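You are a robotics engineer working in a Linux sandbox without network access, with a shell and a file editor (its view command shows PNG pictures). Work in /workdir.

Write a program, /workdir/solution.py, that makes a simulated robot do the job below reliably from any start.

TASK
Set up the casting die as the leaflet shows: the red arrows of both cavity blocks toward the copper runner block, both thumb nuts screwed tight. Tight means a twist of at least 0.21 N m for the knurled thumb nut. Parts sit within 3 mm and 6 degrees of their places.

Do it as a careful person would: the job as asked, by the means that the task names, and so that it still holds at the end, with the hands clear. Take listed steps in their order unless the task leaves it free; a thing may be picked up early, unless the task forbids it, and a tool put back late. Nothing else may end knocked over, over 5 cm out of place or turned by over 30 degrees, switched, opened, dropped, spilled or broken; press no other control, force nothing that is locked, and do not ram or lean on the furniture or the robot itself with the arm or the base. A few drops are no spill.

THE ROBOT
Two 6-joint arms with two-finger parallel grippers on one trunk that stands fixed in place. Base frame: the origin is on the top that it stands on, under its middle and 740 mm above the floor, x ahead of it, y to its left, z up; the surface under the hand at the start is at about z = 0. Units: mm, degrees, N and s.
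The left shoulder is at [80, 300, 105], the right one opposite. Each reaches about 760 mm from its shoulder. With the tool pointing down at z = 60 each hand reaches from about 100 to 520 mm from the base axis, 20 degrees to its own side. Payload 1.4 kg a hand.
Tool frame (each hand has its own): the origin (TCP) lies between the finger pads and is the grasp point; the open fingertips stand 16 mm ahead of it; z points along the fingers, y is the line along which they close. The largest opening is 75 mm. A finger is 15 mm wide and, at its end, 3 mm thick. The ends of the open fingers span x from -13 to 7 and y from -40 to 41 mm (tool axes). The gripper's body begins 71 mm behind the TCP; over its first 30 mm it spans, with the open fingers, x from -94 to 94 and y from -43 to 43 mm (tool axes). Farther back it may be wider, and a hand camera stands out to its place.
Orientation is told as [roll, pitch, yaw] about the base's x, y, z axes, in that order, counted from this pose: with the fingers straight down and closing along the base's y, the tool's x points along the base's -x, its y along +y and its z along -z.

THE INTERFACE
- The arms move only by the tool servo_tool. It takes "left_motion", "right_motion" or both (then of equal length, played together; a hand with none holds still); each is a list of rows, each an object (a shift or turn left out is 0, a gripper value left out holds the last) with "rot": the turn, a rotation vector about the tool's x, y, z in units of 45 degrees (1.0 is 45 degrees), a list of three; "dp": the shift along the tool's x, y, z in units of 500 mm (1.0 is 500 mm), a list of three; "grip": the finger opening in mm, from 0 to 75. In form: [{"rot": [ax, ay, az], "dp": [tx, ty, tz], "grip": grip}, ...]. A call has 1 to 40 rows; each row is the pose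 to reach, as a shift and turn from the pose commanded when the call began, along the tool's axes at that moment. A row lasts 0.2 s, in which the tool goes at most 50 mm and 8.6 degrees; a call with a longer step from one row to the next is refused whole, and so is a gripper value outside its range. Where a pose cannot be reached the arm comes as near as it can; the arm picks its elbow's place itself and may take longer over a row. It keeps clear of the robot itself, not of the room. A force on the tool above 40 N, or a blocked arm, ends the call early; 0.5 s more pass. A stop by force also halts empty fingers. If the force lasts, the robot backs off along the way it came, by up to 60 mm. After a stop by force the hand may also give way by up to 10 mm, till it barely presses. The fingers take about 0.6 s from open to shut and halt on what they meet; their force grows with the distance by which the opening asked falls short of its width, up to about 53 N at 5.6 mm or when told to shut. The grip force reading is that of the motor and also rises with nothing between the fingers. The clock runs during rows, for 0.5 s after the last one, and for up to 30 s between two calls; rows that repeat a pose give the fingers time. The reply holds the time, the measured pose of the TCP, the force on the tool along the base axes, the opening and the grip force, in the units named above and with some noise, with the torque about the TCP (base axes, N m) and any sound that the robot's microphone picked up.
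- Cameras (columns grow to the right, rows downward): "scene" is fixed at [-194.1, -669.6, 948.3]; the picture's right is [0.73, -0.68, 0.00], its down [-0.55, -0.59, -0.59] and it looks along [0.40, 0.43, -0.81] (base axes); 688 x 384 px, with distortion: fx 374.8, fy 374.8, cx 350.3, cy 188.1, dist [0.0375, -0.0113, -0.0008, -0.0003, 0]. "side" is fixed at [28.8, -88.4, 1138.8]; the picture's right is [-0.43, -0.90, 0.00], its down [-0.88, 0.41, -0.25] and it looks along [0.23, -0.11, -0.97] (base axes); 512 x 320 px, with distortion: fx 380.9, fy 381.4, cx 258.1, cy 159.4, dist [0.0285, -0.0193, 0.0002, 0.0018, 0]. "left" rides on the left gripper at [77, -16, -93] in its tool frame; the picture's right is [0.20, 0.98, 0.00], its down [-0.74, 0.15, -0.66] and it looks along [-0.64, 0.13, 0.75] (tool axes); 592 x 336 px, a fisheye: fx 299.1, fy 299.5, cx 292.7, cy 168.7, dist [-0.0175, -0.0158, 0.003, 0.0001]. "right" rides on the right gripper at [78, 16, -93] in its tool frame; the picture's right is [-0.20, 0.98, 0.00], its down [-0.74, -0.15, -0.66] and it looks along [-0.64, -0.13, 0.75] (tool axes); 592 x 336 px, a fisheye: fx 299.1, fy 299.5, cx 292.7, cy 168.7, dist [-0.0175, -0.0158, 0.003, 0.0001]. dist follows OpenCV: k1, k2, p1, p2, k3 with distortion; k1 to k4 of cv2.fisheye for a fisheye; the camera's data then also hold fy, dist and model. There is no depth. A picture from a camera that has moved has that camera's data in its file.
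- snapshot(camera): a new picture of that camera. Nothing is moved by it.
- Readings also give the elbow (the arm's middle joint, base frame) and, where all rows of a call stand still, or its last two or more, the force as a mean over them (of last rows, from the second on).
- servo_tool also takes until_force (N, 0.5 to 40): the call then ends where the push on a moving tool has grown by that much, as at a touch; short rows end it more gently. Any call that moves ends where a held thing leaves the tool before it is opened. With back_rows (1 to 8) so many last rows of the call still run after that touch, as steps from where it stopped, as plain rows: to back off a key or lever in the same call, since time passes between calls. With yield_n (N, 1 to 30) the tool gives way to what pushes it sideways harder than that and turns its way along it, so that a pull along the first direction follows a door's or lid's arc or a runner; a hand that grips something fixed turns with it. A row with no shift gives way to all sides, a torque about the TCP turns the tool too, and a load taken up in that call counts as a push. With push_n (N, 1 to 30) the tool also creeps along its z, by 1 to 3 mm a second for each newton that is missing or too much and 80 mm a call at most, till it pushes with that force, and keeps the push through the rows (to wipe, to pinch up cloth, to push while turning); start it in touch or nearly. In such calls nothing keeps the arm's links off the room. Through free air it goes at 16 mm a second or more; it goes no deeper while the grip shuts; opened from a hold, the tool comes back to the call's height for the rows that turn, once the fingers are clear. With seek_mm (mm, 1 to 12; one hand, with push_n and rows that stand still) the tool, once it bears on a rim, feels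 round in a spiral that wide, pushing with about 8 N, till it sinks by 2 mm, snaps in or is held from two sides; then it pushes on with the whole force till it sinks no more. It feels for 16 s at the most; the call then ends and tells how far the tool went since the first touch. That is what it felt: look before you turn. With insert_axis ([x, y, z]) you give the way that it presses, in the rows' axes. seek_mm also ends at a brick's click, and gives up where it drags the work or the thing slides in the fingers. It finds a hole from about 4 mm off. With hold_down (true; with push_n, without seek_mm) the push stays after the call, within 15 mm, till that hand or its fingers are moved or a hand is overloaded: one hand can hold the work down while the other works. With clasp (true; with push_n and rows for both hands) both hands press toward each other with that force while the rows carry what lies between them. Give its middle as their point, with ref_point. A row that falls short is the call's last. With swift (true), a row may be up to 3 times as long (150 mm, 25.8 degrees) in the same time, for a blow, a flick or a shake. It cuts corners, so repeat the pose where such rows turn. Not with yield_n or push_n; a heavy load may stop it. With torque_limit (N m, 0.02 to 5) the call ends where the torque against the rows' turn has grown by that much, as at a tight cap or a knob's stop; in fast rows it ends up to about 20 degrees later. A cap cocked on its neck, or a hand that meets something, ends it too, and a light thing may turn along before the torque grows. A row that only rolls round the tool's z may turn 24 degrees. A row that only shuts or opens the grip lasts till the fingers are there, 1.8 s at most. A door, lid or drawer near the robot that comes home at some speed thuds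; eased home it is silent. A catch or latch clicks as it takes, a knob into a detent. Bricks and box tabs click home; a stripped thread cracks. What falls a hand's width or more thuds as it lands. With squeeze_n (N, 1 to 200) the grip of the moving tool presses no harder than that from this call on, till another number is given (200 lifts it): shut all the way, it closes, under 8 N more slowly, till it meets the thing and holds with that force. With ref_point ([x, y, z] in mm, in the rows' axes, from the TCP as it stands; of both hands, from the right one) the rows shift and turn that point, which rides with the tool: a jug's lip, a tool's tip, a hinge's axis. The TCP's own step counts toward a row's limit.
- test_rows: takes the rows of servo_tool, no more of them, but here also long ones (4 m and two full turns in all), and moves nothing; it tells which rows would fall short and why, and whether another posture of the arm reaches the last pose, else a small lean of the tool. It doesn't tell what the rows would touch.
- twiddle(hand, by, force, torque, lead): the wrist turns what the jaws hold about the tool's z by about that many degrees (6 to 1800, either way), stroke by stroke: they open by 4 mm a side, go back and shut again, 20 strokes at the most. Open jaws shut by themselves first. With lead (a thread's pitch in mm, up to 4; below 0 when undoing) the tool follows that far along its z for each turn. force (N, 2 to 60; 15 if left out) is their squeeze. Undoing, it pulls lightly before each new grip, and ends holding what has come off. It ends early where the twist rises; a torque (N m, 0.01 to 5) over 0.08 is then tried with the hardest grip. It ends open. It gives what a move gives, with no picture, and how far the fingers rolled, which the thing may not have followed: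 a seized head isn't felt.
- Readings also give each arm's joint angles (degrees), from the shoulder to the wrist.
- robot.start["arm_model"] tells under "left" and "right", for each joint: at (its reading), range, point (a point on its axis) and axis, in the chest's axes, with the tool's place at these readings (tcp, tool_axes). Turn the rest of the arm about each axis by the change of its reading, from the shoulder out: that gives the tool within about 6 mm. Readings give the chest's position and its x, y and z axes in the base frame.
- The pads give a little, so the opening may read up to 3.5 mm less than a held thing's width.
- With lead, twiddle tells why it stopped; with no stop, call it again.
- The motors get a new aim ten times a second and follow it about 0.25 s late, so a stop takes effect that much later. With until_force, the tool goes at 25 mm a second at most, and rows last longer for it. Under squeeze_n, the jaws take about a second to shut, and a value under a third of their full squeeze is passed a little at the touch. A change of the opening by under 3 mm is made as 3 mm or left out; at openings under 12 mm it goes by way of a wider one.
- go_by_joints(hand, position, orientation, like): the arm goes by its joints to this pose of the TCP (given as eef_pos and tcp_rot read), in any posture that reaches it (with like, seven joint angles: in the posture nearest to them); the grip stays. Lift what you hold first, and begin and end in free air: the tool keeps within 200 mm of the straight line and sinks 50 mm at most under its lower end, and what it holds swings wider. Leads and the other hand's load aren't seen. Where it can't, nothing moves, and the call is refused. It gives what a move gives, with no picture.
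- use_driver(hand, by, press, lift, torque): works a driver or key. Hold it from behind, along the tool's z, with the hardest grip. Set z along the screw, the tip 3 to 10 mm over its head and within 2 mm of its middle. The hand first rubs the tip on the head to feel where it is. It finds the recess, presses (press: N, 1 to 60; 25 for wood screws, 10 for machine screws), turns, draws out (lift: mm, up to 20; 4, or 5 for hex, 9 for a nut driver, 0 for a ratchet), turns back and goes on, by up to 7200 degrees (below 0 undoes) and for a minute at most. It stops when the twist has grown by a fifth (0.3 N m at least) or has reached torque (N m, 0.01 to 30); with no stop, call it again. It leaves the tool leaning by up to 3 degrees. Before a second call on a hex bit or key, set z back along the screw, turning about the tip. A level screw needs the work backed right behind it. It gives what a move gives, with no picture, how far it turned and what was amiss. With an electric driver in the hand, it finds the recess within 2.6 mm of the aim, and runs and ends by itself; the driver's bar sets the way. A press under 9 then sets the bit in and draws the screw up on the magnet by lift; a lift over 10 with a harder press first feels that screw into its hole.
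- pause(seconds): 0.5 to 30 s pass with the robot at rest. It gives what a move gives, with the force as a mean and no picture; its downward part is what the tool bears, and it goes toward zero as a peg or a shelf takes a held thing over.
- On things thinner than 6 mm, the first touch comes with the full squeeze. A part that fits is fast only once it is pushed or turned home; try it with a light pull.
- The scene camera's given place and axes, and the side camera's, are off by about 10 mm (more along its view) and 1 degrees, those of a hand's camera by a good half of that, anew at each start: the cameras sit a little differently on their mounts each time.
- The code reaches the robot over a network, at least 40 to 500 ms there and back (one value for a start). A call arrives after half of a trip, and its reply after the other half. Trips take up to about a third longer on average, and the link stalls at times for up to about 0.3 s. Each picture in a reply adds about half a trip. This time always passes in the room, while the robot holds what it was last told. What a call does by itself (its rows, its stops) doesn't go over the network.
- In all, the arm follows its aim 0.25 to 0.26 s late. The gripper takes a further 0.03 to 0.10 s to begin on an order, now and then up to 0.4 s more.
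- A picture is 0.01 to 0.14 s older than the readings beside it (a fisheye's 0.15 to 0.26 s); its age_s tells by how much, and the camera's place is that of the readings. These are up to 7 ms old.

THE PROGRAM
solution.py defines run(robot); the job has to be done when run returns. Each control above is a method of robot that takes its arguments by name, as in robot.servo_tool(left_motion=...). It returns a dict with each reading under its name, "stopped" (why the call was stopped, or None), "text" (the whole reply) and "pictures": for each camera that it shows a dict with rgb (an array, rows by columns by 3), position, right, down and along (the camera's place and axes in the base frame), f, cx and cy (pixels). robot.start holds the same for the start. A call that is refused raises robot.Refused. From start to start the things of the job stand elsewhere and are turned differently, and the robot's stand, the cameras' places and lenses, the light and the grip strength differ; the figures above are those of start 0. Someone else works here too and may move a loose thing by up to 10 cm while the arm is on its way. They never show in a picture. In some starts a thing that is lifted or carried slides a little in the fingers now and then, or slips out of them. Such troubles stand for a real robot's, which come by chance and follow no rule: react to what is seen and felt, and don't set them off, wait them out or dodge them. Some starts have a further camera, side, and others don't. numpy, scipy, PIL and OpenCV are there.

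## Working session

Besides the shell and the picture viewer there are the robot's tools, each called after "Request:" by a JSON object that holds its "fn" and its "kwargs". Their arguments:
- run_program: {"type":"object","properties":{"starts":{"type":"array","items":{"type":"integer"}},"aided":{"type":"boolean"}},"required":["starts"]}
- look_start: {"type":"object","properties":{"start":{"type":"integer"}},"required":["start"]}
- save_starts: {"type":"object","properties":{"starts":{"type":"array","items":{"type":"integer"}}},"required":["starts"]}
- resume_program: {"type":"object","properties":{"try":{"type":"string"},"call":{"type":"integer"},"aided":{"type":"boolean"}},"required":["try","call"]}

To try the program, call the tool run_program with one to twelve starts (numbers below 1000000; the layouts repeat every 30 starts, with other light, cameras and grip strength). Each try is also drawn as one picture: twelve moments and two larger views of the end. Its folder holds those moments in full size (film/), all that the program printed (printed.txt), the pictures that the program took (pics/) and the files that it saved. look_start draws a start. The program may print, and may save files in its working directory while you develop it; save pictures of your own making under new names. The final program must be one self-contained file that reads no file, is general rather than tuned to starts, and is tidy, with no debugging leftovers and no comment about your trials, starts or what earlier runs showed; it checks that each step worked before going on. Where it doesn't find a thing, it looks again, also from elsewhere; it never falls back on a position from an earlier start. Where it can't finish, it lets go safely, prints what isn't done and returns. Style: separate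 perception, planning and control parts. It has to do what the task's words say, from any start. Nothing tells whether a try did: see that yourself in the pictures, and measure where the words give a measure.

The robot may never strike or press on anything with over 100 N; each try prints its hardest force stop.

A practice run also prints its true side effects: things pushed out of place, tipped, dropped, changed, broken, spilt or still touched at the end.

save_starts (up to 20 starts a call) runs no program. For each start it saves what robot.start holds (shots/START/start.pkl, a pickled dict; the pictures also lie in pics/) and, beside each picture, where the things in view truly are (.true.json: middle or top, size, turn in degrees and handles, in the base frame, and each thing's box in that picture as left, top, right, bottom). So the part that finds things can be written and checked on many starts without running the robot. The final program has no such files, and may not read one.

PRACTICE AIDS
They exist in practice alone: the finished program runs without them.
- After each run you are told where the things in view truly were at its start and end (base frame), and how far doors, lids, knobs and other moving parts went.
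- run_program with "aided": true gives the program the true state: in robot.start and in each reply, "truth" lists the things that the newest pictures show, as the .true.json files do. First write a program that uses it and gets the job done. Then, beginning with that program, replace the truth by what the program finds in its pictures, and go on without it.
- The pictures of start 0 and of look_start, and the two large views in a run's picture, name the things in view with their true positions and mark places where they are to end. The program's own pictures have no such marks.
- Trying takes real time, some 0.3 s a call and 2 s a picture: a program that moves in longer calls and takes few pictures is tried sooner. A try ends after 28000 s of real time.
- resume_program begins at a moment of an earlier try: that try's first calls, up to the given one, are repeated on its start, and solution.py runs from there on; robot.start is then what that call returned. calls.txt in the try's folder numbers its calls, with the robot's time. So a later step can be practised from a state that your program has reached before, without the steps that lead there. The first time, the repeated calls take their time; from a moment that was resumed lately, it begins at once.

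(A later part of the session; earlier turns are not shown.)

```bash
cd /workdir && ls && wc -l src/* && ls runs | tail -30
```

```text
__pycache__
build.py
bundle0.py
dev
e1.py
e2.py
e3.py
ed.py
geo0.py
kin0.py
lib0.py
lib1.py
lint.py
pics
res.sh
runs
shots
sol.py
solution.py
src
src_042
src_043
src_pre_planner
start0
t1.py
t10.py
t11.py
t12.py
t13.py
t14.py
t15.py
t16.py
t17.py
t18.py
t19.py
t2.py
t20.py
t21.py
t22.py
t23.py
t24.py
t25.py
t26.py
t27.py
t28.py
t29.py
t3.py
t30.py
t31.py
t32.py
t33.py
t34.py
t35.py
t36.py
t37.py
t38.py
t39.py
t4.py
t40.py
t41.py
t42.py
t43.py
t44.py
t45.py
t46.py
t47.py
t48.py
t49.py
t5.py
t50.py
t51.py
t52.py
t53.py
t54.py
t55.py
t56.py
t57.py
t58.py
t59.py
t6.py
t60.py
t61.out
t61.py
t62.py
t63.py
t64.py
t65.py
t66.py
t7.py
t8.py
t9.py
t_list.py
tl.py
tools_montage.py
v
vis0.py
    34 src/00_head.py
    86 src/10_geometry.py
    90 src/20_chain.py
   257 src/22_shapes.py
    82 src/24_kinds.py
    88 src/26_die.py
    97 src/30_picture.py
   131 src/32_match.py
   231 src/34_world.py
    93 src/36_finder.py
   268 src/38_eyes.py
    61 src/39_bench.py
   101 src/50_space.py
   347 src/52_planner.py
   181 src/60_arm.py
   175 src/62_hand.py
    90 src/64_fitting.py
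   133 src/66_screwing.py
   160 src/68_scout.py
   156 src/70_job.py
  2861 total
041_start65
041_start71
041_start73
041_start79
041_start81
042_start63
042_start66
042_start68
042_start69
042_start74
042_start76
042_start77
042_start80
042_start82
042_start84
042_start86
042_start87
043_start60
043_start62
043_start63
043_start66
043_start70
043_start72
043_start74
043_start75
043_start80
043_start83
043_start87
043_start94
044_start62
```

```bash
cd /workdir && cat src/60_arm.py
```

```text
# ======================================================================================
# Control: one arm
# ======================================================================================

DITHER = np.array([0.55, 1.25, -1.05, 0.7, 0.9, 0.85])
DROOP = np.array([0.0, 0.22, 0.15, 0, 0, 0])
STIFFNESS = np.array([80, 80, 80, 10, 10, 10]) * RAD    # N m a degree
JOINT_FRICTION_TORQUE = 0.06                            # what the reading shows of it in a roll, N m
FULL_SQUEEZE = 200
MOST_ROWS = 40
DOWN = np.array([0.0, 0.0, -1.0])


class Arm:
    """Plays joint paths through servo_tool and keeps track of what was commanded.

    `aim` is the last command and `goal` the readings that it was meant to bring about. They differ
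    by how far the joints give way to the load's `weight`, to a `push`, and by their `droop`.
    After a move that fell short the arm is `adrift`: its last command is known only roughly.
    """

    def __init__(self, robot, side):
        self.robot, self.side = robot, side
        self.chain = Chain(robot.start, side)
        self.read(robot.start)
        self.aim, self.goal, self.droop = self.joints.copy(), self.joints.copy(), DROOP.copy()
        self.push, self.adrift = np.zeros(3), False
        self.tested = []
        self.bear(0.0)

    def call(self, control, **arguments):
        try:
            self.read(getattr(self.robot, control)(**arguments))
        except self.robot.Refused as refusal:
            self.goal = self.joints.copy()
            raise Trouble(f"a move of the {self.side} arm was refused: {refusal}") from refusal

    def read(self, reply):
        """Takes in a reply. The joint angles and the tool's pose are rounded, so both are used."""
        joints = np.array(reply[f"{self.side}_joint angles"])[MOVING_JOINTS]
        self.reading = shift(*reply[f"{self.side}_eef_pos"])
        self.reading[:3, :3] = Rotation.from_euler("xyz", reply[f"{self.side}_tcp_rot"], degrees=True).as_matrix()
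        self.reading = self.reading @ TOOL_DOWN
        pose, twists = self.chain.forward(joints)
        weights = np.array([0.5, 0.5, 0.5, 1, 1, 1])
        design = np.vstack([adjoint(inverse(pose)) @ twists * weights[:, None], np.eye(6)])
        misfit = np.concatenate([to_twist(inverse(pose) @ self.reading) * weights, np.zeros(6)])
        self.joints = joints + np.linalg.lstsq(design, misfit, rcond=None)[0]
        self.gap, self.squeeze = reply[f"{self.side}_finger_gap"], reply[f"{self.side}_finger_force"]
        self.force, self.torque = reply[f"{self.side}_contact_force"], reply[f"{self.side}_ft_torque"]
        self.reply = reply

    @property
    def posture(self):
        """The joint angles, and how far each trails its command."""
        return self.joints.copy(), self.goal - self.joints

    def bear(self, weight, point=(0, 0, 0)):
        """Tells about what the load weighs, and where its foot is in the tool's frame."""
        self.weight, self.weight_doubt, self.point = weight, (0.3 * weight) ** 2, point

    def give(self, joints, force):
        """How far the joints give way to a force on the load."""
        pose, twists = self.chain.forward(joints)
        moments = twists[:3] / RAD + np.cross(twists[3:].T, apply(pose, self.point)).T
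        return force @ moments / 1000 / STIFFNESS

    def command_for(self, joints, push):
        return joints - self.droop + self.give(joints, push - self.weight * DOWN)

    def learn(self):
        """Puts what the arm lacks after coming to rest in free air down to its load and its droop."""
        lack, pattern = self.joints - self.goal, self.give(self.joints, DOWN)
        gain = pattern / (0.25 * FRICTION_LAG) ** 2
        self.weight_doubt /= 1 + self.weight_doubt * gain @ pattern
        more = self.weight_doubt * gain @ lack
        self.weight += more
        self.droop += 0.2 * (lack - more * pattern)

    def jump(self, joints):
        """Goes by go_by_joints, after which the commanded pose is known again."""
        target = self.chain.pose(joints)
        angles = Rotation.from_matrix((target @ TOOL_DOWN)[:3, :3]).as_euler("xyz", degrees=True)
        self.call("go_by_joints", hand=self.side, position=target[:3, 3].tolist(), orientation=angles.tolist(),
                  like=np.insert(joints, 2, 0.0).tolist())
        self.aim, self.goal, self.adrift = np.array(joints), np.array(joints), False

    def realign(self):
        """To be called in free air."""
        if self.adrift:
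            with contextlib.suppress(Trouble):
                self.jump(self.goal)

    def rows(self, path, grip=None):
        start, twists = inverse(self.chain.pose(self.aim)), [np.zeros(6)]
        for joints in path:
            twist = to_twist(start @ self.chain.pose(joints))
            if length(twist[3:] - twists[-1][3:]) > 180:
                twist[3:] *= 1 - 360 / length(twist[3:])
            twists.append(twist)
        extra = {} if grip is None else {"grip": float(np.clip(grip, 0, OPEN))}
        return [{"dp": (twist[:3] / 500).tolist(), "rot": (twist[3:] / 45).tolist(), **extra} for twist in twists[1:]]

    def near_itself(self, joints):
        """Whether the robot's guard against meeting itself may be in the way at a posture."""
        return joints[2] > 112 or length(self.chain.pose(joints)[:2, 3]) < 190

    def test(self, path, grip):
        return self.robot.test_rows(**{f"{self.side}_motion": self.rows(path, grip)})["text"]

    def passes(self, path, grip):
        """Whether the robot would finish a path."""
        picked = np.unique(np.linspace(0, len(path) - 1, MOST_ROWS).round().astype(int))
        return not any(map(self.near_itself, path)) or "short: row" not in self.test(np.array(path)[picked], grip)

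    def hampering(self, joints, gap):
        """What the guard costs at a posture: nothing, some if the tremor has to be cut there, or inf."""
        def barred(*sizes):
            texts = (self.test([joints + size * DITHER], gap) for size in sizes)
            return any("no clear" in text or ("short" in text and "another posture" not in text) for text in texts)

        if not self.near_itself(joints):
            return 0.0
        for other, other_gap, cost in self.tested:
            if np.abs(other - joints).max() < 1.5 and abs(other_gap - gap) < 12:
                return cost
        cost = np.inf if barred(0) else 0.0 if not barred(2.5, -2.5) else np.inf if barred(0.9, -0.9) else 2.0
        self.tested.append((joints, gap, cost))
        return cost

    def play(self, path, grip=None, **options):
        """Commands these postures, one a row unless that is too far; returns whether all of them were played."""
        path = [joints for start, end in zip([self.aim, *path], path) for joints in self.chain.steps(start, end, 49)]
        for first in range(0, len(path), MOST_ROWS):
            piece = path[first:first + MOST_ROWS]
            self.call("servo_tool", **{f"{self.side}_motion": self.rows(piece, grip)}, **options)
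            if self.reply["stopped"]:
                self.aim, self.goal = self.joints.copy(), self.joints.copy()
                return False
            if "out of reach" in self.reply["text"]:
                self.aim, self.goal, self.adrift = self.command_for(self.joints, self.push), self.joints.copy(), True
                raise Trouble(f"the {self.side} arm fell short of a pose")
            self.aim = np.array(piece[-1])
        return True

    def play_any(self, paths, goal, push, grip, **options):
        """Plays the first of these paths to a goal that the robot would finish."""
        path = next((path for path in paths if self.passes(path, grip)), None)
        if path is None:
            raise Trouble(f"the {self.side} arm would meet the robot itself")
        self.goal, self.push = np.array(goal), np.array(push, float)
        return self.play(path, grip, **options)

    def path_by(self, corners, push=(0, 0, 0), stride=30):
        """The commands for going briskly by these postures; each joint is led by as much as its friction holds it back."""
        path = []
        for start, end in zip([self.goal, *corners], corners):
            lead = np.clip((end - start) / 0.5, -1, 1) * FRICTION_LAG * 0.9
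            path += [self.command_for(joints, np.array(push)) + lead for joints in self.chain.steps(start, end, stride)]
        return path + path[-1:] * 4

    def travel(self, corners, grip=None, push=(0, 0, 0), stride=30):
        return self.play_any([self.path_by(corners, push, stride)], corners[-1], push, grip)

    def creep(self, corners, stride=2.5, shake=1.7, fading=12, push=(0, 0, 0), stay=0, grip=None, **options):
        """Goes slowly by these postures while a small tremor, which fades at the end, undoes the friction.

        Meanwhile the push changes to `push`; then the tremor goes on for `stay` rows.
        """
        path, goal = [], [self.goal, *corners][-1]
        for start, end in zip([self.goal, *corners], corners):
            path += list(self.chain.steps(start, end, stride))
        path += [goal] * max(int(length(self.push - push) / 1.5) + 1 - len(path), 0)
        path = [self.command_for(*row) for row in zip(path, np.linspace(self.push, push, len(path) + 1)[1:])]
        sizes = np.concatenate([np.full(len(path) + stay, shake), np.linspace(shake, 0.6, fading), [0] * (1 + 2 * (0 < fading < 8))])
        path += path[-1:] * (len(sizes) - len(path))
        tremors = (np.outer(np.minimum(sizes, most) * (-1) ** np.arange(len(sizes)), DITHER) for most in (shake, 1.3, 0.8, 0))
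        return self.play_any((path + tremor for tremor in tremors), goal, push, grip, **options)

    def grip(self, opening, squeeze=FULL_SQUEEZE):
        return self.play([self.aim] * 2, opening, squeeze_n=squeeze)
```

```bash
cd /workdir && cat src/62_hand.py src/64_fitting.py
```

```text
# ======================================================================================
# Control: one hand
# ======================================================================================

NUDGED = np.array([1.5, 1.5, 0.05, 0.05, 0.05, 1.5])
MISPLACED = np.array([8, 8, 0, 0, 0, 8])
IN_HAND = np.array([1.2, 0.3, 1.2, 0.7, 2.5, 0.7])
HELD_ASKEW = np.array([2.5, 1.0, 2.0, 5, 5, 6])
IN_SEAT = np.array([0.5, 0.5, 0.25, 0.3, 0.3, 0.5])


class Hand:
    """An arm with its camera: it looks, takes parts and puts them down."""

    def __init__(self, arm, world, eyes, bench):
        self.arm, self.side, self.world, self.eyes, self.bench = arm, arm.side, world, eyes, bench
        self.load, self.held_gap = None, 0.0

    def sync(self):
        self.world.set_posture(self.side, *self.arm.posture)

    def picture(self):
        data = self.arm.robot.snapshot(camera=self.side)["pictures"][self.side]
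        picture = Picture(data, self.side, self.arm.posture, self.arm.gap)
        self.eyes.enter(picture)
        return picture

    def look(self, *bodies):
        """Takes a picture and follows these bodies in it, and those round them."""
        self.last = self.picture()
        eye = self.world.camera(self.side)[0][:3, 3]
        others = [body for body in self.world.bodies
                  if body not in bodies and length(self.world.pose(body)[:3, 3] - eye) < 260 + body.kind.size[0] / 2]
        self.last.shown = self.eyes.follow(self.last, [*others, *bodies])
        return self.last.shown

    def make_sure_of(self, body):
        if not self.look(body).get(body, True) and not body.fitted:
            self.world.shake(body, MISPLACED)
            if not self.eyes.follow(self.last, [body]).get(body):
                raise Trouble(f"the {body.kind.name} isn't where it was", body)

    def posture_for(self, tool, near=True):
        """The posture for a pose of the tool; at a joint's limit the tool leans a little."""
        for lean, angle in [(0, 0), *itertools.product((2, 4, 7), range(0, 360, 45))]:
            joints = self.world.solve(self.side, tool @ turn(*lean * heading(angle)), self.arm.goal if near else None, margin=1.0)
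            if joints is not None:
                return joints
        raise Trouble(f"the {self.side} arm can't reach a pose")

    def holding(self, pose):
        """The tool's pose at which the load is at this pose."""
        return pose @ inverse(self.world.pose(self.load)) @ self.world.pose(self.side)

    @property
    def carried(self):
        """The load's shape and its pose in the hand, or None."""
        return self.load and (self.load.kind.shape, inverse(self.holding(np.eye(4))))

    def check(self, finished):
        self.sync()
        if self.load and self.arm.gap < self.held_gap - 4:
            body, self.load = self.load, None
            body.fallen = True
            self.arm.bear(0.0)
            raise Trouble(f"the {body.kind.name} slipped out of the hand", body)
        if not finished:
            raise Trouble(f"the {self.side} arm was stopped: {self.arm.reply['stopped']}")

    def way_to(self, joints, opening=None):
        """The corners of a free way to a posture, or None."""
        arm = self.arm
        arm.realign()
        return Space(self.world, self.bench, self.side).route(
            arm.goal, joints, max(arm.gap, opening or 0), self.carried, lambda corners: arm.passes(arm.path_by(corners), opening))

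    def fly(self, joints, opening=None, corners=None):
        corners = corners or self.way_to(joints, opening)
        if corners is None:
            raise Trouble(f"there is no free way for the {self.side} arm")
        self.check(self.arm.travel(corners, opening))
        self.arm.realign()

    def ease(self, *tools, **manner):
        """Goes slowly through these poses of the tool, in straight lines."""
        corners, start = [], self.world.true_forward(self.side, self.arm.goal)[0]
        for tool in tools:
            twist = to_twist(inverse(start) @ tool)
            count = 1 + int(max(length(twist[:3]) / 15, length(twist[3:]) / 2.5))
            corners += [self.posture_for(start @ from_twist(twist * (k + 1) / count)) for k in range(count)]
            start = tool
        self.check(self.arm.creep(corners, **manner))

    def settle(self, *tools, stride=3.0, shake=1.9):
        """Like `ease`, for a pose in free air; what the arm then lacks tells how much it droops."""
        self.ease(*tools, stride=stride, shake=shake, fading=18)
        self.arm.learn()

    def take(self, move):
        """Grips the move's body and lifts it."""
        world, body, kind = self.world, move.body, move.body.kind
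        depth, lift = (measure(kind, world.pose(body), move.grasp) for measure in (depth_of, lift_for))

        def above(height):
            return shift(z=height) @ world.pose(body) @ move.grasp

        self.fly(self.posture_for(above(lift), near=False), move.opening)
        world.shake(body, IN_SEAT if body.fitted else NUDGED)
        self.make_sure_of(body)
        self.settle(above(depth + 9), stride=4)
        self.make_sure_of(body)
        for tries, shake in enumerate((1.9, 1.9, 2.2, 2.6, 2.6)):
            self.settle(above(0), shake=shake)
            self.look(body)
            miss = to_twist(inverse(above(0)) @ world.pose(self.side))
            if np.all(np.abs(miss[:3]) < np.array([1.2, 2.0, 1.5]) * (1 + 0.5 * (tries > 1))):
                break
        if np.any(np.abs(miss[:3]) > (3.5, 4.5, 3.5)):
            raise Trouble(f"the {self.side} hand doesn't get to the {kind.name}")
        self.check(self.arm.grip(0))
        if not -4.5 - 5 * move.askew < self.arm.gap - move.width < 2 + 2 * move.askew:
            body.fallen = True
            raise Trouble(f"the fingers closed to {self.arm.gap} mm on the {kind.name}", None if body.fitted else body)
        lifted, tool = above(lift), world.pose(self.side)
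        world.put(body, tool @ from_twist(-miss * (1, 0, 1, 0, 1, 0)) @ inverse(move.grasp), self.side,
                  HELD_ASKEW if move.askew else IN_HAND, tool)
        self.load, self.held_gap = body, self.arm.gap
        self.arm.bear(kind.weight, inverse(move.spin @ move.grasp)[:3, 3])
        self.ease(lifted, stride=3, fading=2)

    def see_load(self, *others):
        """Looks where the load is in the hand; it may have slid."""
        if not self.look(self.load, *others).get(self.load, True):
            raise Trouble(f"the {self.load.kind.name} isn't seen in the hand")

    def release(self, parent, pose, deviation):
        """Takes all strain off the load, lets go of it where it stands and draws back."""
        body, self.load = self.load, None
        self.arm.bear(0.0)
        self.arm.goal = self.arm.joints.copy()
        self.check(self.arm.creep([], shake=1.4, fading=5))
        self.check(self.arm.grip(self.arm.gap + 10))
        self.world.put(body, pose, parent, deviation)

    def back_off(self):
        """After a trouble: eases an empty grip and rises straight up till the hand is in free air."""
        self.sync()
        if np.abs(self.arm.joints - self.arm.goal).max() > 2.5:
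            self.arm.goal = self.arm.joints.copy()
        if not self.load and self.arm.squeeze > 3:
            self.arm.grip(self.arm.gap + 11)
        space = Space(self.world, self.bench, self.side)
        start = self.world.pose(self.side)
        for height in range(0, 100, 10):
            joints = self.world.solve(self.side, shift(z=height) @ start, self.arm.goal, margin=1.0)
            if joints is None:
                height -= 10
                break
            if min(space.room(joints, self.arm.gap, self.carried)) > 16:
                break
        if height > 0:
            self.ease(shift(z=height) @ start, stride=3, fading=2)

    def put_down(self, move):
        """Sets the load on the bench; returns whether it has surely come to rest as planned."""
        body, goal = self.load, move.goal @ move.spin
        aim = tipped(body.kind, goal, move.grasp)
        lift = shift(z=lift_for(body.kind, goal, move.grasp))
        self.fly(self.posture_for(self.holding(lift @ aim), near=False))
        seen = self.look(body).get(body, True)
        self.ease(self.holding(aim), push=2 * DOWN, fading=0, stay=2)
        off = (self.world.pose(body) - aim)[:2, 3]
        self.release(None, shift(*off) @ move.goal, ON_BENCH * (0.3, 0.3, 1, 1, 1, 0.5))
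        self.ease(lift @ self.world.pose(self.side), stride=4, fading=2)
        return self.look(body).get(body, True) and seen and aim is goal and not move.askew and not toppled(move.goal)
# ======================================================================================
# Control: fitting a part into the die
# ======================================================================================

JOSTLED = np.array([0.3, 0.3, 0, 0, 0, 0.15])


class Fitting:
    """Brings the part that a hand holds into its seat."""

    def __init__(self, hand, move):
        self.hand, self.world, self.body, self.seat, self.spin = hand, hand.world, move.body, move.seat, move.spin
        self.die = self.world.of_kind(BOLSTER)[0]

    @property
    def frame(self):
        return self.world.pose(self.die) @ self.seat.pose

    def tool_for(self, pose):
        return self.hand.holding(self.frame @ pose @ self.spin)

    def offset(self):
        """The twist by which the part is off its seat."""
        return to_twist(inverse(self.frame) @ self.world.pose(self.body) @ inverse(self.spin))

    def hover_for(self, stages):
        first = stages[0]
        x = self.seat.lane[-1][0] or first.place[0]
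        return Stage((x, first.place[1], self.seat.lane[-1][2]), first.lean).pose

    def ways(self):
        """The variants of the seat's stages that the arm can play, the roomiest first."""
        hand, rated = self.hand, []
        space = Space(self.world, hand.bench, hand.side)
        for variant in self.seat.variants:
            for share in (1.0, 0.6, 0.0):
                stages = [stage.mapped(variant, share) for stage in self.seat.stages]
                postures = [self.world.solve(hand.side, self.tool_for(pose), hand.arm.goal, margin=3.5)
                            for pose in (self.hover_for(stages), stages[0].pose)]
                if all(joints is not None for joints in postures):
                    room = min(*space.room(postures[1], hand.arm.gap), 8)
                    if room > 1 or not share:
                        rated.append((30 * share + room + min(hand.arm.chain.slack(postures[0]), 15) / 3, stages))
                        break
        return [stages for _, stages in sorted(rated, key=lambda pair: -pair[0])[:4]]

    def approach(self):
        hand = self.hand
        hand.fly(hand.posture_for(self.tool_for(shift(*self.seat.lane[0])), near=False))
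        self.world.shake(self.die, JOSTLED)
        hand.see_load(self.die)
        hand.settle(*(self.tool_for(shift(*point)) for point in self.seat.lane[:-1]), stride=4)

    def attempt(self, stages):
        """One try at the fit; returns whether the part went in."""
        hand, hover = self.hand, self.hover_for(stages)
        hand.ease(self.tool_for(shift(*self.seat.lane[-1])), stride=3, fading=0)
        for _ in range(3):
            hand.settle(self.tool_for(hover))
            hand.see_load(self.die)
            if np.all(np.abs(self.offset() - to_twist(hover))[:3] < (1.2, 1.2, 2.5)):
                break
        for stage in stages:
            hand.ease(self.tool_for(stage.pose), push=self.frame[:3, :3] @ stage.push, stay=stage.stay, stride=2,
                      fading=2 * (stage is stages[-1]))
            if stage is stages[-1]:
                hand.see_load(self.die)
            if self.offset()[2] > stage.ceiling:
                return False
        return length(self.offset()[:2]) < 3

    def insert(self):
        self.approach()
        for stages in itertools.islice(itertools.cycle(self.ways()), 6):
            if self.attempt(stages):
                return
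        raise Trouble(f"the {self.body.kind.name} doesn't go in")

    def let_go(self):
        """Lets go of the part, which from now on counts as a piece of the die."""
        height = self.offset()[2] if self.body.kind is NUT else 0.0
        self.hand.release(self.die, self.frame @ shift(z=height), IN_SEAT)
        self.seat.body, self.body.fitted = self.body, True

    def leave(self):
        """Lets go and draws back; returns whether the part is seen in its place."""
        hand, out = self.hand, self.tool_for(shift(z=self.seat.lane[0][2]))
        self.let_go()
        hand.ease(out, stride=4, fading=2)
        return hand.look(self.body).get(self.body, True)
```

```bash
cd /workdir && cat src/52_planner.py src/50_space.py
```

```text
# ======================================================================================
# Planning: grasps
# ======================================================================================

PITCHES = (0, -10, 10, -20, 20, -30, 30, -37, 37, -42)
MOST_SLANT = 38.0
FINGERTIP_ENDS = np.array([-4.4, 6.7])    # along the tool's x


def toppled(pose):
    return 20 < tilt_of(pose)


def grasp_of(kind, closing, pitch, lean=0.0):
    """The tool's pose in a standing body's frame. A pitched hand holds it higher, by as much as the fingertips dip."""
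    dip = heading(abs(pitch)) @ (kind.bite, FINGERTIP_ENDS[1]) - kind.bite
    return (shift(z=kind.grip_height + max(dip - 0.5, 0)) @ turn(z=closing) @ turn(x=lean) @ tool_attitude(0, pitch)
            @ shift(z=kind.bite - FINGERTIP))


def turning_grasp(kind, closing, pitch):
    """A grasp in which a body can be turned over: the fingertips keep off every side that it may lie on."""
    attitude = tool_attitude(closing, pitch)
    point = np.array([0, 0, kind.grip_height]) if kind.round else kind.middle
    across, ahead = attitude[:3, 0], attitude[:3, 2]
    to_sides = np.array(kind.size) / 2 - np.sign(ahead) * (point - kind.middle) - 2

    def bite(aside):
        ends = np.outer(aside + FINGERTIP_ENDS, across * np.sign(ahead)).max(axis=0)
        return min(kind.bite, *((to_sides - ends)[abs(ahead) > 0.1] / abs(ahead[abs(ahead) > 0.1])))

    aside = max((-1.15, -3.3, 1.0), key=bite)
    return shift(*point) @ attitude @ shift(aside, 0, bite(aside) - FINGERTIP)


def closings_of(kind):
    return np.arange(0, kind.period, 90) if not kind.round and kind.size[0] < OPEN - 5 else kind.closings


# The grasps to choose from, each with a cost of its own and the least that its slant will add to that.

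@lru_cache
def fitting_grasps(kind):
    return [(grasp_of(kind, closing, pitch), 0.0, abs(pitch) / 12)
            for pitch, closing in itertools.product(PITCHES[:1 if kind is NUT else None], kind.closings)]


@lru_cache
def plain_grasps(kind):
    return [(grasp_of(kind, closing, pitch), 3.0 * (closing not in kind.closings), abs(pitch) / 12)
            for pitch, closing in itertools.product(PITCHES, closings_of(kind))]


@lru_cache
def awkward_grasps(kind):
    """Grasps that are steeply pitched or not square to the body, for one that can't be reached otherwise."""
    askew = [(0, 0), (0, 12), (0, -12)] + [(twist, lean) for twist in (15, -15) for lean in (0, 12, -12) if not kind.round]
    grasps = [(grasp_of(kind, closing + twist, pitch, lean), (abs(twist) + abs(lean)) / 6, abs(pitch) / 12)
              for (twist, lean), pitch, closing in itertools.product(askew, PITCHES + (42, -46, 46), closings_of(kind))]
    return [each for each in grasps if width_across(kind, each[0]) < OPEN - 5]


@lru_cache
def turning_grasps(kind):
    pitches = [pitch for pitch in np.arange(-180, 180, 7.5) if abs(pitch) <= 90 or not kind.reversible]
    return [(turning_grasp(kind, closing, pitch), 3.0 * (closing not in kind.closings), 0.0)
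            for pitch, closing in itertools.product(sorted(pitches, key=abs), closings_of(kind))]


def skew_of(kind, grasp):
    """By how much the line along which the fingers close is not square to the body's sides."""
    line = np.abs(grasp[:2, 1])
    return np.arccos(min(length(line) if kind.round else line.max(), 1)) / RAD


def width_across(kind, grasp):
    cos, sin = heading(skew_of(kind, grasp))
    return (kind.size[np.abs(grasp[:2, 1]).argmax()] + np.ptp(FINGERTIP_ENDS) * sin) / cos


def depth_of(kind, pose, grasp):
    """How far the fingertips reach below a body's top."""
    tips = apply(pose @ grasp, [(x, 0, FINGERTIP) for x in FINGERTIP_ENDS])
    return apply(pose, kind.shape.corners)[:, 2].max() - tips[:, 2].min()


def lift_for(kind, pose, grasp):
    return max(42.0 if kind is PILLAR else 32.0, depth_of(kind, pose, grasp) + 14)


def tipped(kind, pose, grasp):
    """The pose in which a body is let go of: short of its rest, if that spares the hand a steep slant."""
    tool = pose @ grasp
    slant = np.arctan2(tool[2, 0], -tool[2, 2]) / RAD
    spared = np.clip(slant - np.clip(slant, -MOST_SLANT, MOST_SLANT), -kind.tipping, kind.tipping)
    return kind.on_floor(tool @ turn(y=-spared) @ inverse(grasp)) if spared else pose


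# ======================================================================================
# Planning: moves
# ======================================================================================


@dataclass
class Move:
    """A body's way to a goal in one grip."""
    body: Body
    side: str
    grasp: np.ndarray            # the tool's pose in the body's frame
    goal: np.ndarray
    spin: np.ndarray             # the turn at the goal that makes no difference to the body's looks
    opening: float
    seat: Seat
    cost: float = 0.0
    strain: float = 0.0          # the part of the cost that falls at the goal
    postures: tuple = ()         # the arm's, at both ends

    @property
    def width(self):
        return width_across(self.body.kind, self.grasp)

    @property
    def askew(self):
        return skew_of(self.body.kind, self.grasp) > 3


def cheapest(moves):
    return min(filter(None, moves), key=lambda move: move.cost, default=None)


class Planner:
    """Chooses the arm and the grasp for each part, and free places where a part can change hands.

    `hampering(side, joints, gap)` tells what the robot's guard against meeting itself costs at a posture.
    """

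    def __init__(self, world, bench, parked, hampering):
        self.world, self.bench, self.parked, self.hampering = world, bench, parked, hampering
        self.notes = {side: [] for side in SIDES}
        self.known = {}

    def note(self, side, joints, cost):
        """Keeps in mind that there was a trouble at a posture."""
        self.notes[side].append((joints, cost))

    def toll(self, side, joints, gap):
        """What the guard and earlier troubles add to a posture's cost."""
        noted = sum(cost for other, cost in self.notes[side] if np.abs(other - joints).max() < 3.5)
        return noted + self.hampering(side, joints, gap)

    def recall(self, key, work):
        """Works a thing out only once while a move is being chosen."""
            self.known[key] = work()

    def effort(self, space, tools, gap):
        """What it costs to bring the hand through these poses, and the postures at both ends; inf if it can't."""
        postures = []
        for tool in tools:
            postures.append(self.world.solve(space.side, tool, postures[-1] if postures else None, margin=4.5))
            if postures[-1] is None:
                return np.inf, ()
        ends, cramp = (postures[0], postures[-1]), 0.0
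        for joints in ends:
            room, below = space.room(joints, gap)
            if min(room, below) < 1.5:
                return np.inf, ()
            cramp = max(cramp, 12 / room + max(0, 5 - below) / 2 + max(0, 12 - space.chain.slack(joints)) ** 2 / 30)
        joints, tool = postures[0], tools[0]
        reach = space.chain.radius(tool[:3, 3]) / 200 + max(0, 72 - joints[2]) / 12 + max(0, joints[2] - 125) / 8
        return cramp + reach + (180 - tilt_of(tool)) / 24 + abs(tool[2, 1]) * 15 + abs(joints[5]) / 200, ends

    def best_way(self, body, side, grasps, gap, pose, seat=None, leaving=False):
        """Of grasps that look alike, the cheapest for taking a body at a pose or `leaving` it there: cost, posture, grasp."""
        def tools(grasp):
            if seat:
                return [pose @ shift(*point) @ grasp for point in [(0, 0, 0), *seat.lane[::-1]]]
            tool = (tipped(body.kind, pose, grasp) if leaving else pose) @ grasp
            return [tool, shift(z=lift_for(body.kind, pose, grasp)) @ tool]

        def choose():
            space = self.recall((body, side), lambda: Space(self.world, self.bench, side, body, self.parked))
            options = [(*self.effort(space, tools(grasp), gap), grasp) for grasp in grasps
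                       if abs((pose @ grasp)[2, 1]) < 0.25 and (pose @ grasp)[2, 2] < (-0.45 if leaving else -0.66)]
            best = (np.inf, None, None)
            for cost, ends, grasp in sorted(options, key=lambda option: option[0]):
                for joints in ends:
                    cost += self.toll(side, joints, gap) if cost < best[0] else 0
                if cost < best[0]:
                    best = (cost, ends[0], grasp)
            return best

        return self.recall((body, side, grasps[0].tobytes(), gap, pose.tobytes(), seat, leaving), choose)

    def direct(self, body, pose, goal, grasps, seat=None):
        """The best move that takes a body from a pose to a goal in one of these grasps, or None."""
        kind, best = body.kind, None
        for side in sorted(SIDES, key=lambda side: self.world.chains[side].radius(pose[:3, 3])):
            for spare, (grasp, cost, slant) in itertools.product((20, 11), grasps):
                cost, bound = cost + (spare < 20), best.cost if best else np.inf
                if cost + slant + 3 > bound:
                    continue
                width, alike = width_across(kind, grasp), kind.spins @ grasp
                opening = min(width + spare, OPEN)
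                taking, start, take = self.best_way(body, side, alike, opening, pose)
                if cost + taking + 1.5 < bound:
                    strain, end, leave = self.best_way(body, side, alike, width + 10, goal, seat, leaving=True)
                    if cost + taking + strain < bound:
                        best = Move(body, side, take, goal, leave @ inverse(take), opening, seat, cost + taking + strain,
                                    strain, (start, end))
        return best

    def to_seat(self, body, pose, seat):
        """The move that takes a body from a pose straight to a seat, or None. Only a pillar need not stand for it."""
        if toppled(pose) and body.kind is not PILLAR:
            return None
        grasps = (turning_grasps if toppled(pose) else fitting_grasps)(body.kind)
        return self.direct(body, pose, self.goal_of(seat), grasps, seat)

    def goal_of(self, seat):
        return self.world.pose(self.world.of_kind(BOLSTER)[0]) @ seat.pose

    def free_places(self, body, toward, count):
        """Places on the bare bench with room round them, those near a point first."""
        reach = length(body.kind.size) / 2
        places = self.bench.bare(reach + 15)[:, :2]
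        others = np.vstack([apply(self.world.pose(other), other.kind.shape.probes)
                            for other in self.world.bodies if other is not body] + [self.world.trunk.probes])
        places = places[places[:, 0] > 60]
        room = cdist(places, others[:, :2]).min(axis=1) - reach
        places, room = places[room > 18], room[room > 18]
        chosen = []
        for index in np.argsort(np.linalg.norm(places - toward[:2], axis=1) - 4 * np.minimum(room, 45)):
            if len(chosen) < count and all(length(places[index] - other) > 45 for other in chosen):
                chosen.append(places[index])
        return chosen

    def poses_at(self, kind, rest, place):
        """The poses in which a body may be laid on a place in one of its rests."""
        ahead = self.world.chains["left" if place[1] > 0 else "right"].bearing(place)
        yaws = np.arange(0, 360, 90) if any(rest) else [0] if kind.round else np.arange(0, kind.period, 45)
        return [kind.resting(rest, *place[:2], ahead + yaw) for yaw in yaws]

    def sites(self, body, rests, toward, count):
        return (self.poses_at(body.kind, rest, place) for rest in rests for place in self.free_places(body, toward, count))

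    def via(self, body, grasps, sites, onward):
        """The best move to the first of these sites that will do; `onward` tells what is left to pay after a move."""
        for site in sites:
            moves = [self.direct(body, self.world.pose(body), goal, grasps) for goal in site]
            move = cheapest(replace(move, cost=move.cost + onward(move)) for move in moves if move)
            if move and move.cost < np.inf:
                return move
        return None

    def relay(self, body, seat, grasps, most_strain=np.inf, rest=STANDING):
        """A move to a free place from which the body can be taken to its seat, or None."""
        def onward(first):
            second = self.to_seat(body, first.goal, seat)
            return second.cost if second and second.strain < most_strain else np.inf

        toward = np.array([230.0, (self.world.pose(body)[1, 3] + 2 * self.goal_of(seat)[1, 3]) / 3])
        return self.via(body, grasps, self.sites(body, [rest], toward, 14), onward)

    def beside(self, body):
        """A handy point for the arm on a body's side of the bench."""
        return np.array([280.0, np.clip(self.world.pose(body)[1, 3], -450, 450)])

    def aside(self, body, grasps, away=40):
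        """A move that stands a body on a free place some way from where it is, or None."""
        def onward(move):
            return 0 if move.strain < 12 and length((move.goal - self.world.pose(body))[:2, 3]) >= away else np.inf

        return self.via(body, grasps, self.sites(body, [STANDING], self.beside(body), 8), onward)

    def righting(self, body, seat):
        """A move that stands a toppled body up, or else lays it so that the next move can; or None."""
        kind, grasps = body.kind, turning_grasps(body.kind)

        def onward(first):
            goals = self.poses_at(kind, STANDING, apply(first.goal, kind.middle))
            second = cheapest(self.direct(body, first.goal, goal, grasps) for goal in goals)
            return second.cost if second else np.inf

        if kind is PILLAR:
            return self.relay(body, seat, grasps, rest=kind.rests[0])
        return self.aside(body, grasps, 0) or self.via(body, grasps, self.sites(body, kind.sides, self.beside(body), 5), onward)

    def set_down(self, body, side):
        """A move that sets a held body on a free place."""
        self.known = {}
        kind, tool = body.kind, self.world.pose(side)
        grasp = inverse(self.world.pose(body)) @ tool
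        gap = width_across(kind, grasp) + 10
        for site in self.sites(body, [STANDING, *kind.sides], tool[:3, 3], 25):
            ways = [(*self.best_way(body, side, kind.spins @ grasp, gap, goal, leaving=True), goal) for goal in site]
            cost, _, leave, goal = min(ways, key=lambda way: way[0])
            if cost < 14:
                return Move(body, side, grasp, goal, leave @ inverse(grasp), OPEN, None)
        raise Trouble(f"there is no place to set the {kind.name} down")

    def neighbours(self, body, within):
        """The loose bodies near a body, the nearest first."""
        gaps = {other: cdist(*(apply(self.world.pose(each), each.kind.shape.probes) for each in (body, other))).min()
                for other in self.world.bodies if other is not body and other.kind in LOOSE and not other.fitted}
        return sorted((other for other in gaps if gaps[other] < within), key=gaps.get)

    def out_of_the_way(self, body):
        return self.aside(body, (turning_grasps if toppled(self.world.pose(body)) else plain_grasps)(body.kind))

    def toward(self, body, seat, direct):
        """The next move of a body toward a seat: the direct one, unless the arm would work under needless strain."""
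        kind, goal = body.kind, self.goal_of(seat)
        if toppled(self.world.pose(body)):
            return direct or self.righting(body, seat)
        for rider in self.neighbours(body, 25) if kind is PLATE else []:
            if apply(self.world.pose(rider), rider.kind.shape.corners)[:, 2].min() > PLATE.size[2] / 2:
                return self.out_of_the_way(rider) or self.aside(rider, awkward_grasps(rider.kind))
        if kind is PILLAR:
            seated = (self.to_seat(other, self.world.pose(other), seat) for other in self.world.of_kind(PILLAR) if other.fitted)
            return direct or cheapest(seated) or self.relay(body, seat, plain_grasps(kind))
        easiest = direct and self.to_seat(body, goal, seat)
        if direct and (not easiest or direct.strain < easiest.strain + 3):
            return direct
        return self.relay(body, seat, plain_grasps(kind), direct.strain - 2 if direct else np.inf) or direct

    def next_move(self, bodies, seats):
        """The next move toward filling one of these seats with one of these bodies."""
        self.known = {}
        direct = {(body, seat): self.to_seat(body, self.world.pose(body), seat) for body, seat in itertools.product(bodies, seats)}

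        def cost(pair):
            way = length((self.world.pose(pair[0]) - self.goal_of(pair[1]))[:3, 3])
            return direct[pair].cost if direct[pair] else 22 + way / 100

        pairs = min((list(zip(bodies, order)) for order in itertools.permutations(seats, len(bodies))),
                    key=lambda pairs: sum(map(cost, pairs)))
        moves = itertools.chain(
            (self.toward(*pair, direct[pair]) for pair in sorted(direct, key=lambda pair: (pair not in pairs, cost(pair)))),
            (self.out_of_the_way(neighbour) for body in bodies for neighbour in self.neighbours(body, 20)),
            (self.aside(body, awkward_grasps(body.kind)) for body in bodies),
            (self.out_of_the_way(neighbour) for body in bodies for neighbour in self.neighbours(body, 60)))
        move = next(filter(None, moves), None)
        if not move:
            raise Stuck(f"no way is found to take the {bodies[0].kind.name} to its place")
        return move
# ======================================================================================
# Planning: free space
# ======================================================================================

MAST = mast_shape()
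ROOMY = 25.0
LINK_RADIUS = 42.0
HIGH_POSTURE = np.array([0.0, -5, 85, 80, 90, 0])


def raised(joints, share):
    return joints + (HIGH_POSTURE - joints) * share * np.array([0, 1, 1, 1, 1, 0])


def distance_between(shape, pose, other, other_pose):
    relative = inverse(other_pose) @ pose
    return min(other.nearest(apply(relative, shape.probes), ROOMY), shape.nearest(apply(inverse(relative), other.probes), ROOMY))


class Space:
    """What stands in one arm's way at the moment."""

    def __init__(self, world, bench, side, without=None, parked=None):
        """The body `without` is left out; with `parked`, the other arm is taken to be in its posture there."""
        self.world, self.bench, self.side, self.chain = world, bench, side, world.chains[side]
        self.things = [(body.kind.shape, world.pose(body))
                       for body in world.bodies if body.parent != side and body is not without]
        other = opposite(side)
        posture = parked[other] if parked else world.postures[other][0]
        self.things.append((hand_shape(OPEN), world.true_forward(other, posture)[0]))
        self.other_spine = world.chains[other].spine(posture)
        self.middles = np.array([apply(pose, np.mean(shape.bounds, axis=0)) for shape, pose in self.things])
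        self.radii = np.array([length(np.ptp(shape.bounds, axis=0)) / 2 for shape, _ in self.things])

    def room_of(self, shape, pose):
        """How far a shape is from everything but the bench's top."""
        points = apply(pose, shape.probes)
        room = min(self.world.trunk.nearest(points, ROOMY), self.bench.room(points),
                   cdist(points[::3], self.other_spine).min() - LINK_RADIUS)
        for index in np.flatnonzero(cdist(self.middles, points[::3]).min(axis=1) < self.radii + ROOMY):
            room = min(room, distance_between(shape, pose, *self.things[index]))
        return room

    def room(self, joints, gap, load=None):
        """The room round the arm, its hand and its load (a shape and its pose in the hand), and the room below them."""
        tool = self.world.true_forward(self.side, joints)[0]
        spine, hand = self.chain.spine(joints), hand_shape(2 * round(gap / 2))
        flanks = (spine[2:, None] + LINK_RADIUS * np.array([[1, 0, 0], [0, 1, 0], [0, -1, 0], [0, 0, -1]])).reshape(-1, 3)
        room = min(self.bench.room(flanks), cdist(spine, self.other_spine).min() - 2 * LINK_RADIUS,
                   MAST.nearest(spine, 2 * LINK_RADIUS) - LINK_RADIUS + 10)
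        below = np.inf
        for shape, pose in [(hand, tool)] + ([(load[0], tool @ load[1])] if load else []):
            room = min(room, self.room_of(shape, pose),
                       shape.nearest(apply(inverse(pose), spine[:7]), 2 * LINK_RADIUS) - LINK_RADIUS + 12)
            below = min(below, apply(pose, shape.corners)[:, 2].min())
        return room, below

    def room_along(self, corners, gap, load, enough):
        """The least room on the straight ways between postures; near both ends less is needed."""
        path = np.vstack([corners[:1]] + [self.chain.steps(a, b, 22) for a, b in zip(corners, corners[1:])])
        places = np.array([self.chain.pose(joints)[:3, 3] for joints in path])
        turned = np.minimum(np.abs(path - path[0]).max(axis=1), np.abs(path - path[-1]).max(axis=1))
        away = np.maximum(cdist(places, places[[0, -1]]).min(axis=1), turned)
        least = ROOMY
        for index in np.random.default_rng(0).permutation(np.arange(1, len(path) - 1)):
            least = min(least, min(self.room(path[index], gap, load)) + max(0, 16 - away[index] / 3))
            if least < enough:
                break
        return least

    def route(self, start, end, gap, load=None, passes=None):
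        """Postures that lead from one to another in free air, the lowest way first; None if there is none.

        `passes` tells whether the robot would go by such postures.
        """
        best_room, best, refusals = -np.inf, [], 0

        def detours():
            yield []
            for shares in sorted(itertools.product((0.12, 0.3, 0.6, 1.0), repeat=2), key=sum):
                yield [raised(start, shares[0]), raised(end, shares[1])]
            random = np.random.default_rng(0)
            for count in range(500):
                first, along, last = random.random(3)
                corners = np.array([raised(start, first), raised(start + (end - start) * along, 1), raised(end, last)])
                if count > 60 and count % 3 and len(best) == 3:
                    corners = best
                sizes = random.choice((0, 0.3, 1), (3, 1)) * (15, 15, 15, 10, 5, 40)
                yield np.clip(corners + random.normal(size=(3, 6)) * sizes, *(self.chain.limits + (6, -6)).T)

        for detour in detours():
            if len(detour) == 3 and len(best) < 3 and best_room <= 3:
                best_room = -np.inf
            room = self.room_along([start, *detour, end], gap, load, best_room)
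            if room > max(best_room, 3) and passes and not passes([*detour, end]):
                refusals += 1
            elif room > best_room:
                best_room, best = room, detour
            if best_room > 18 or (best_room > 12 and len(detour) > 2) or refusals > 30:
                break
        return [*best, end] if best_room > 3 else None
```

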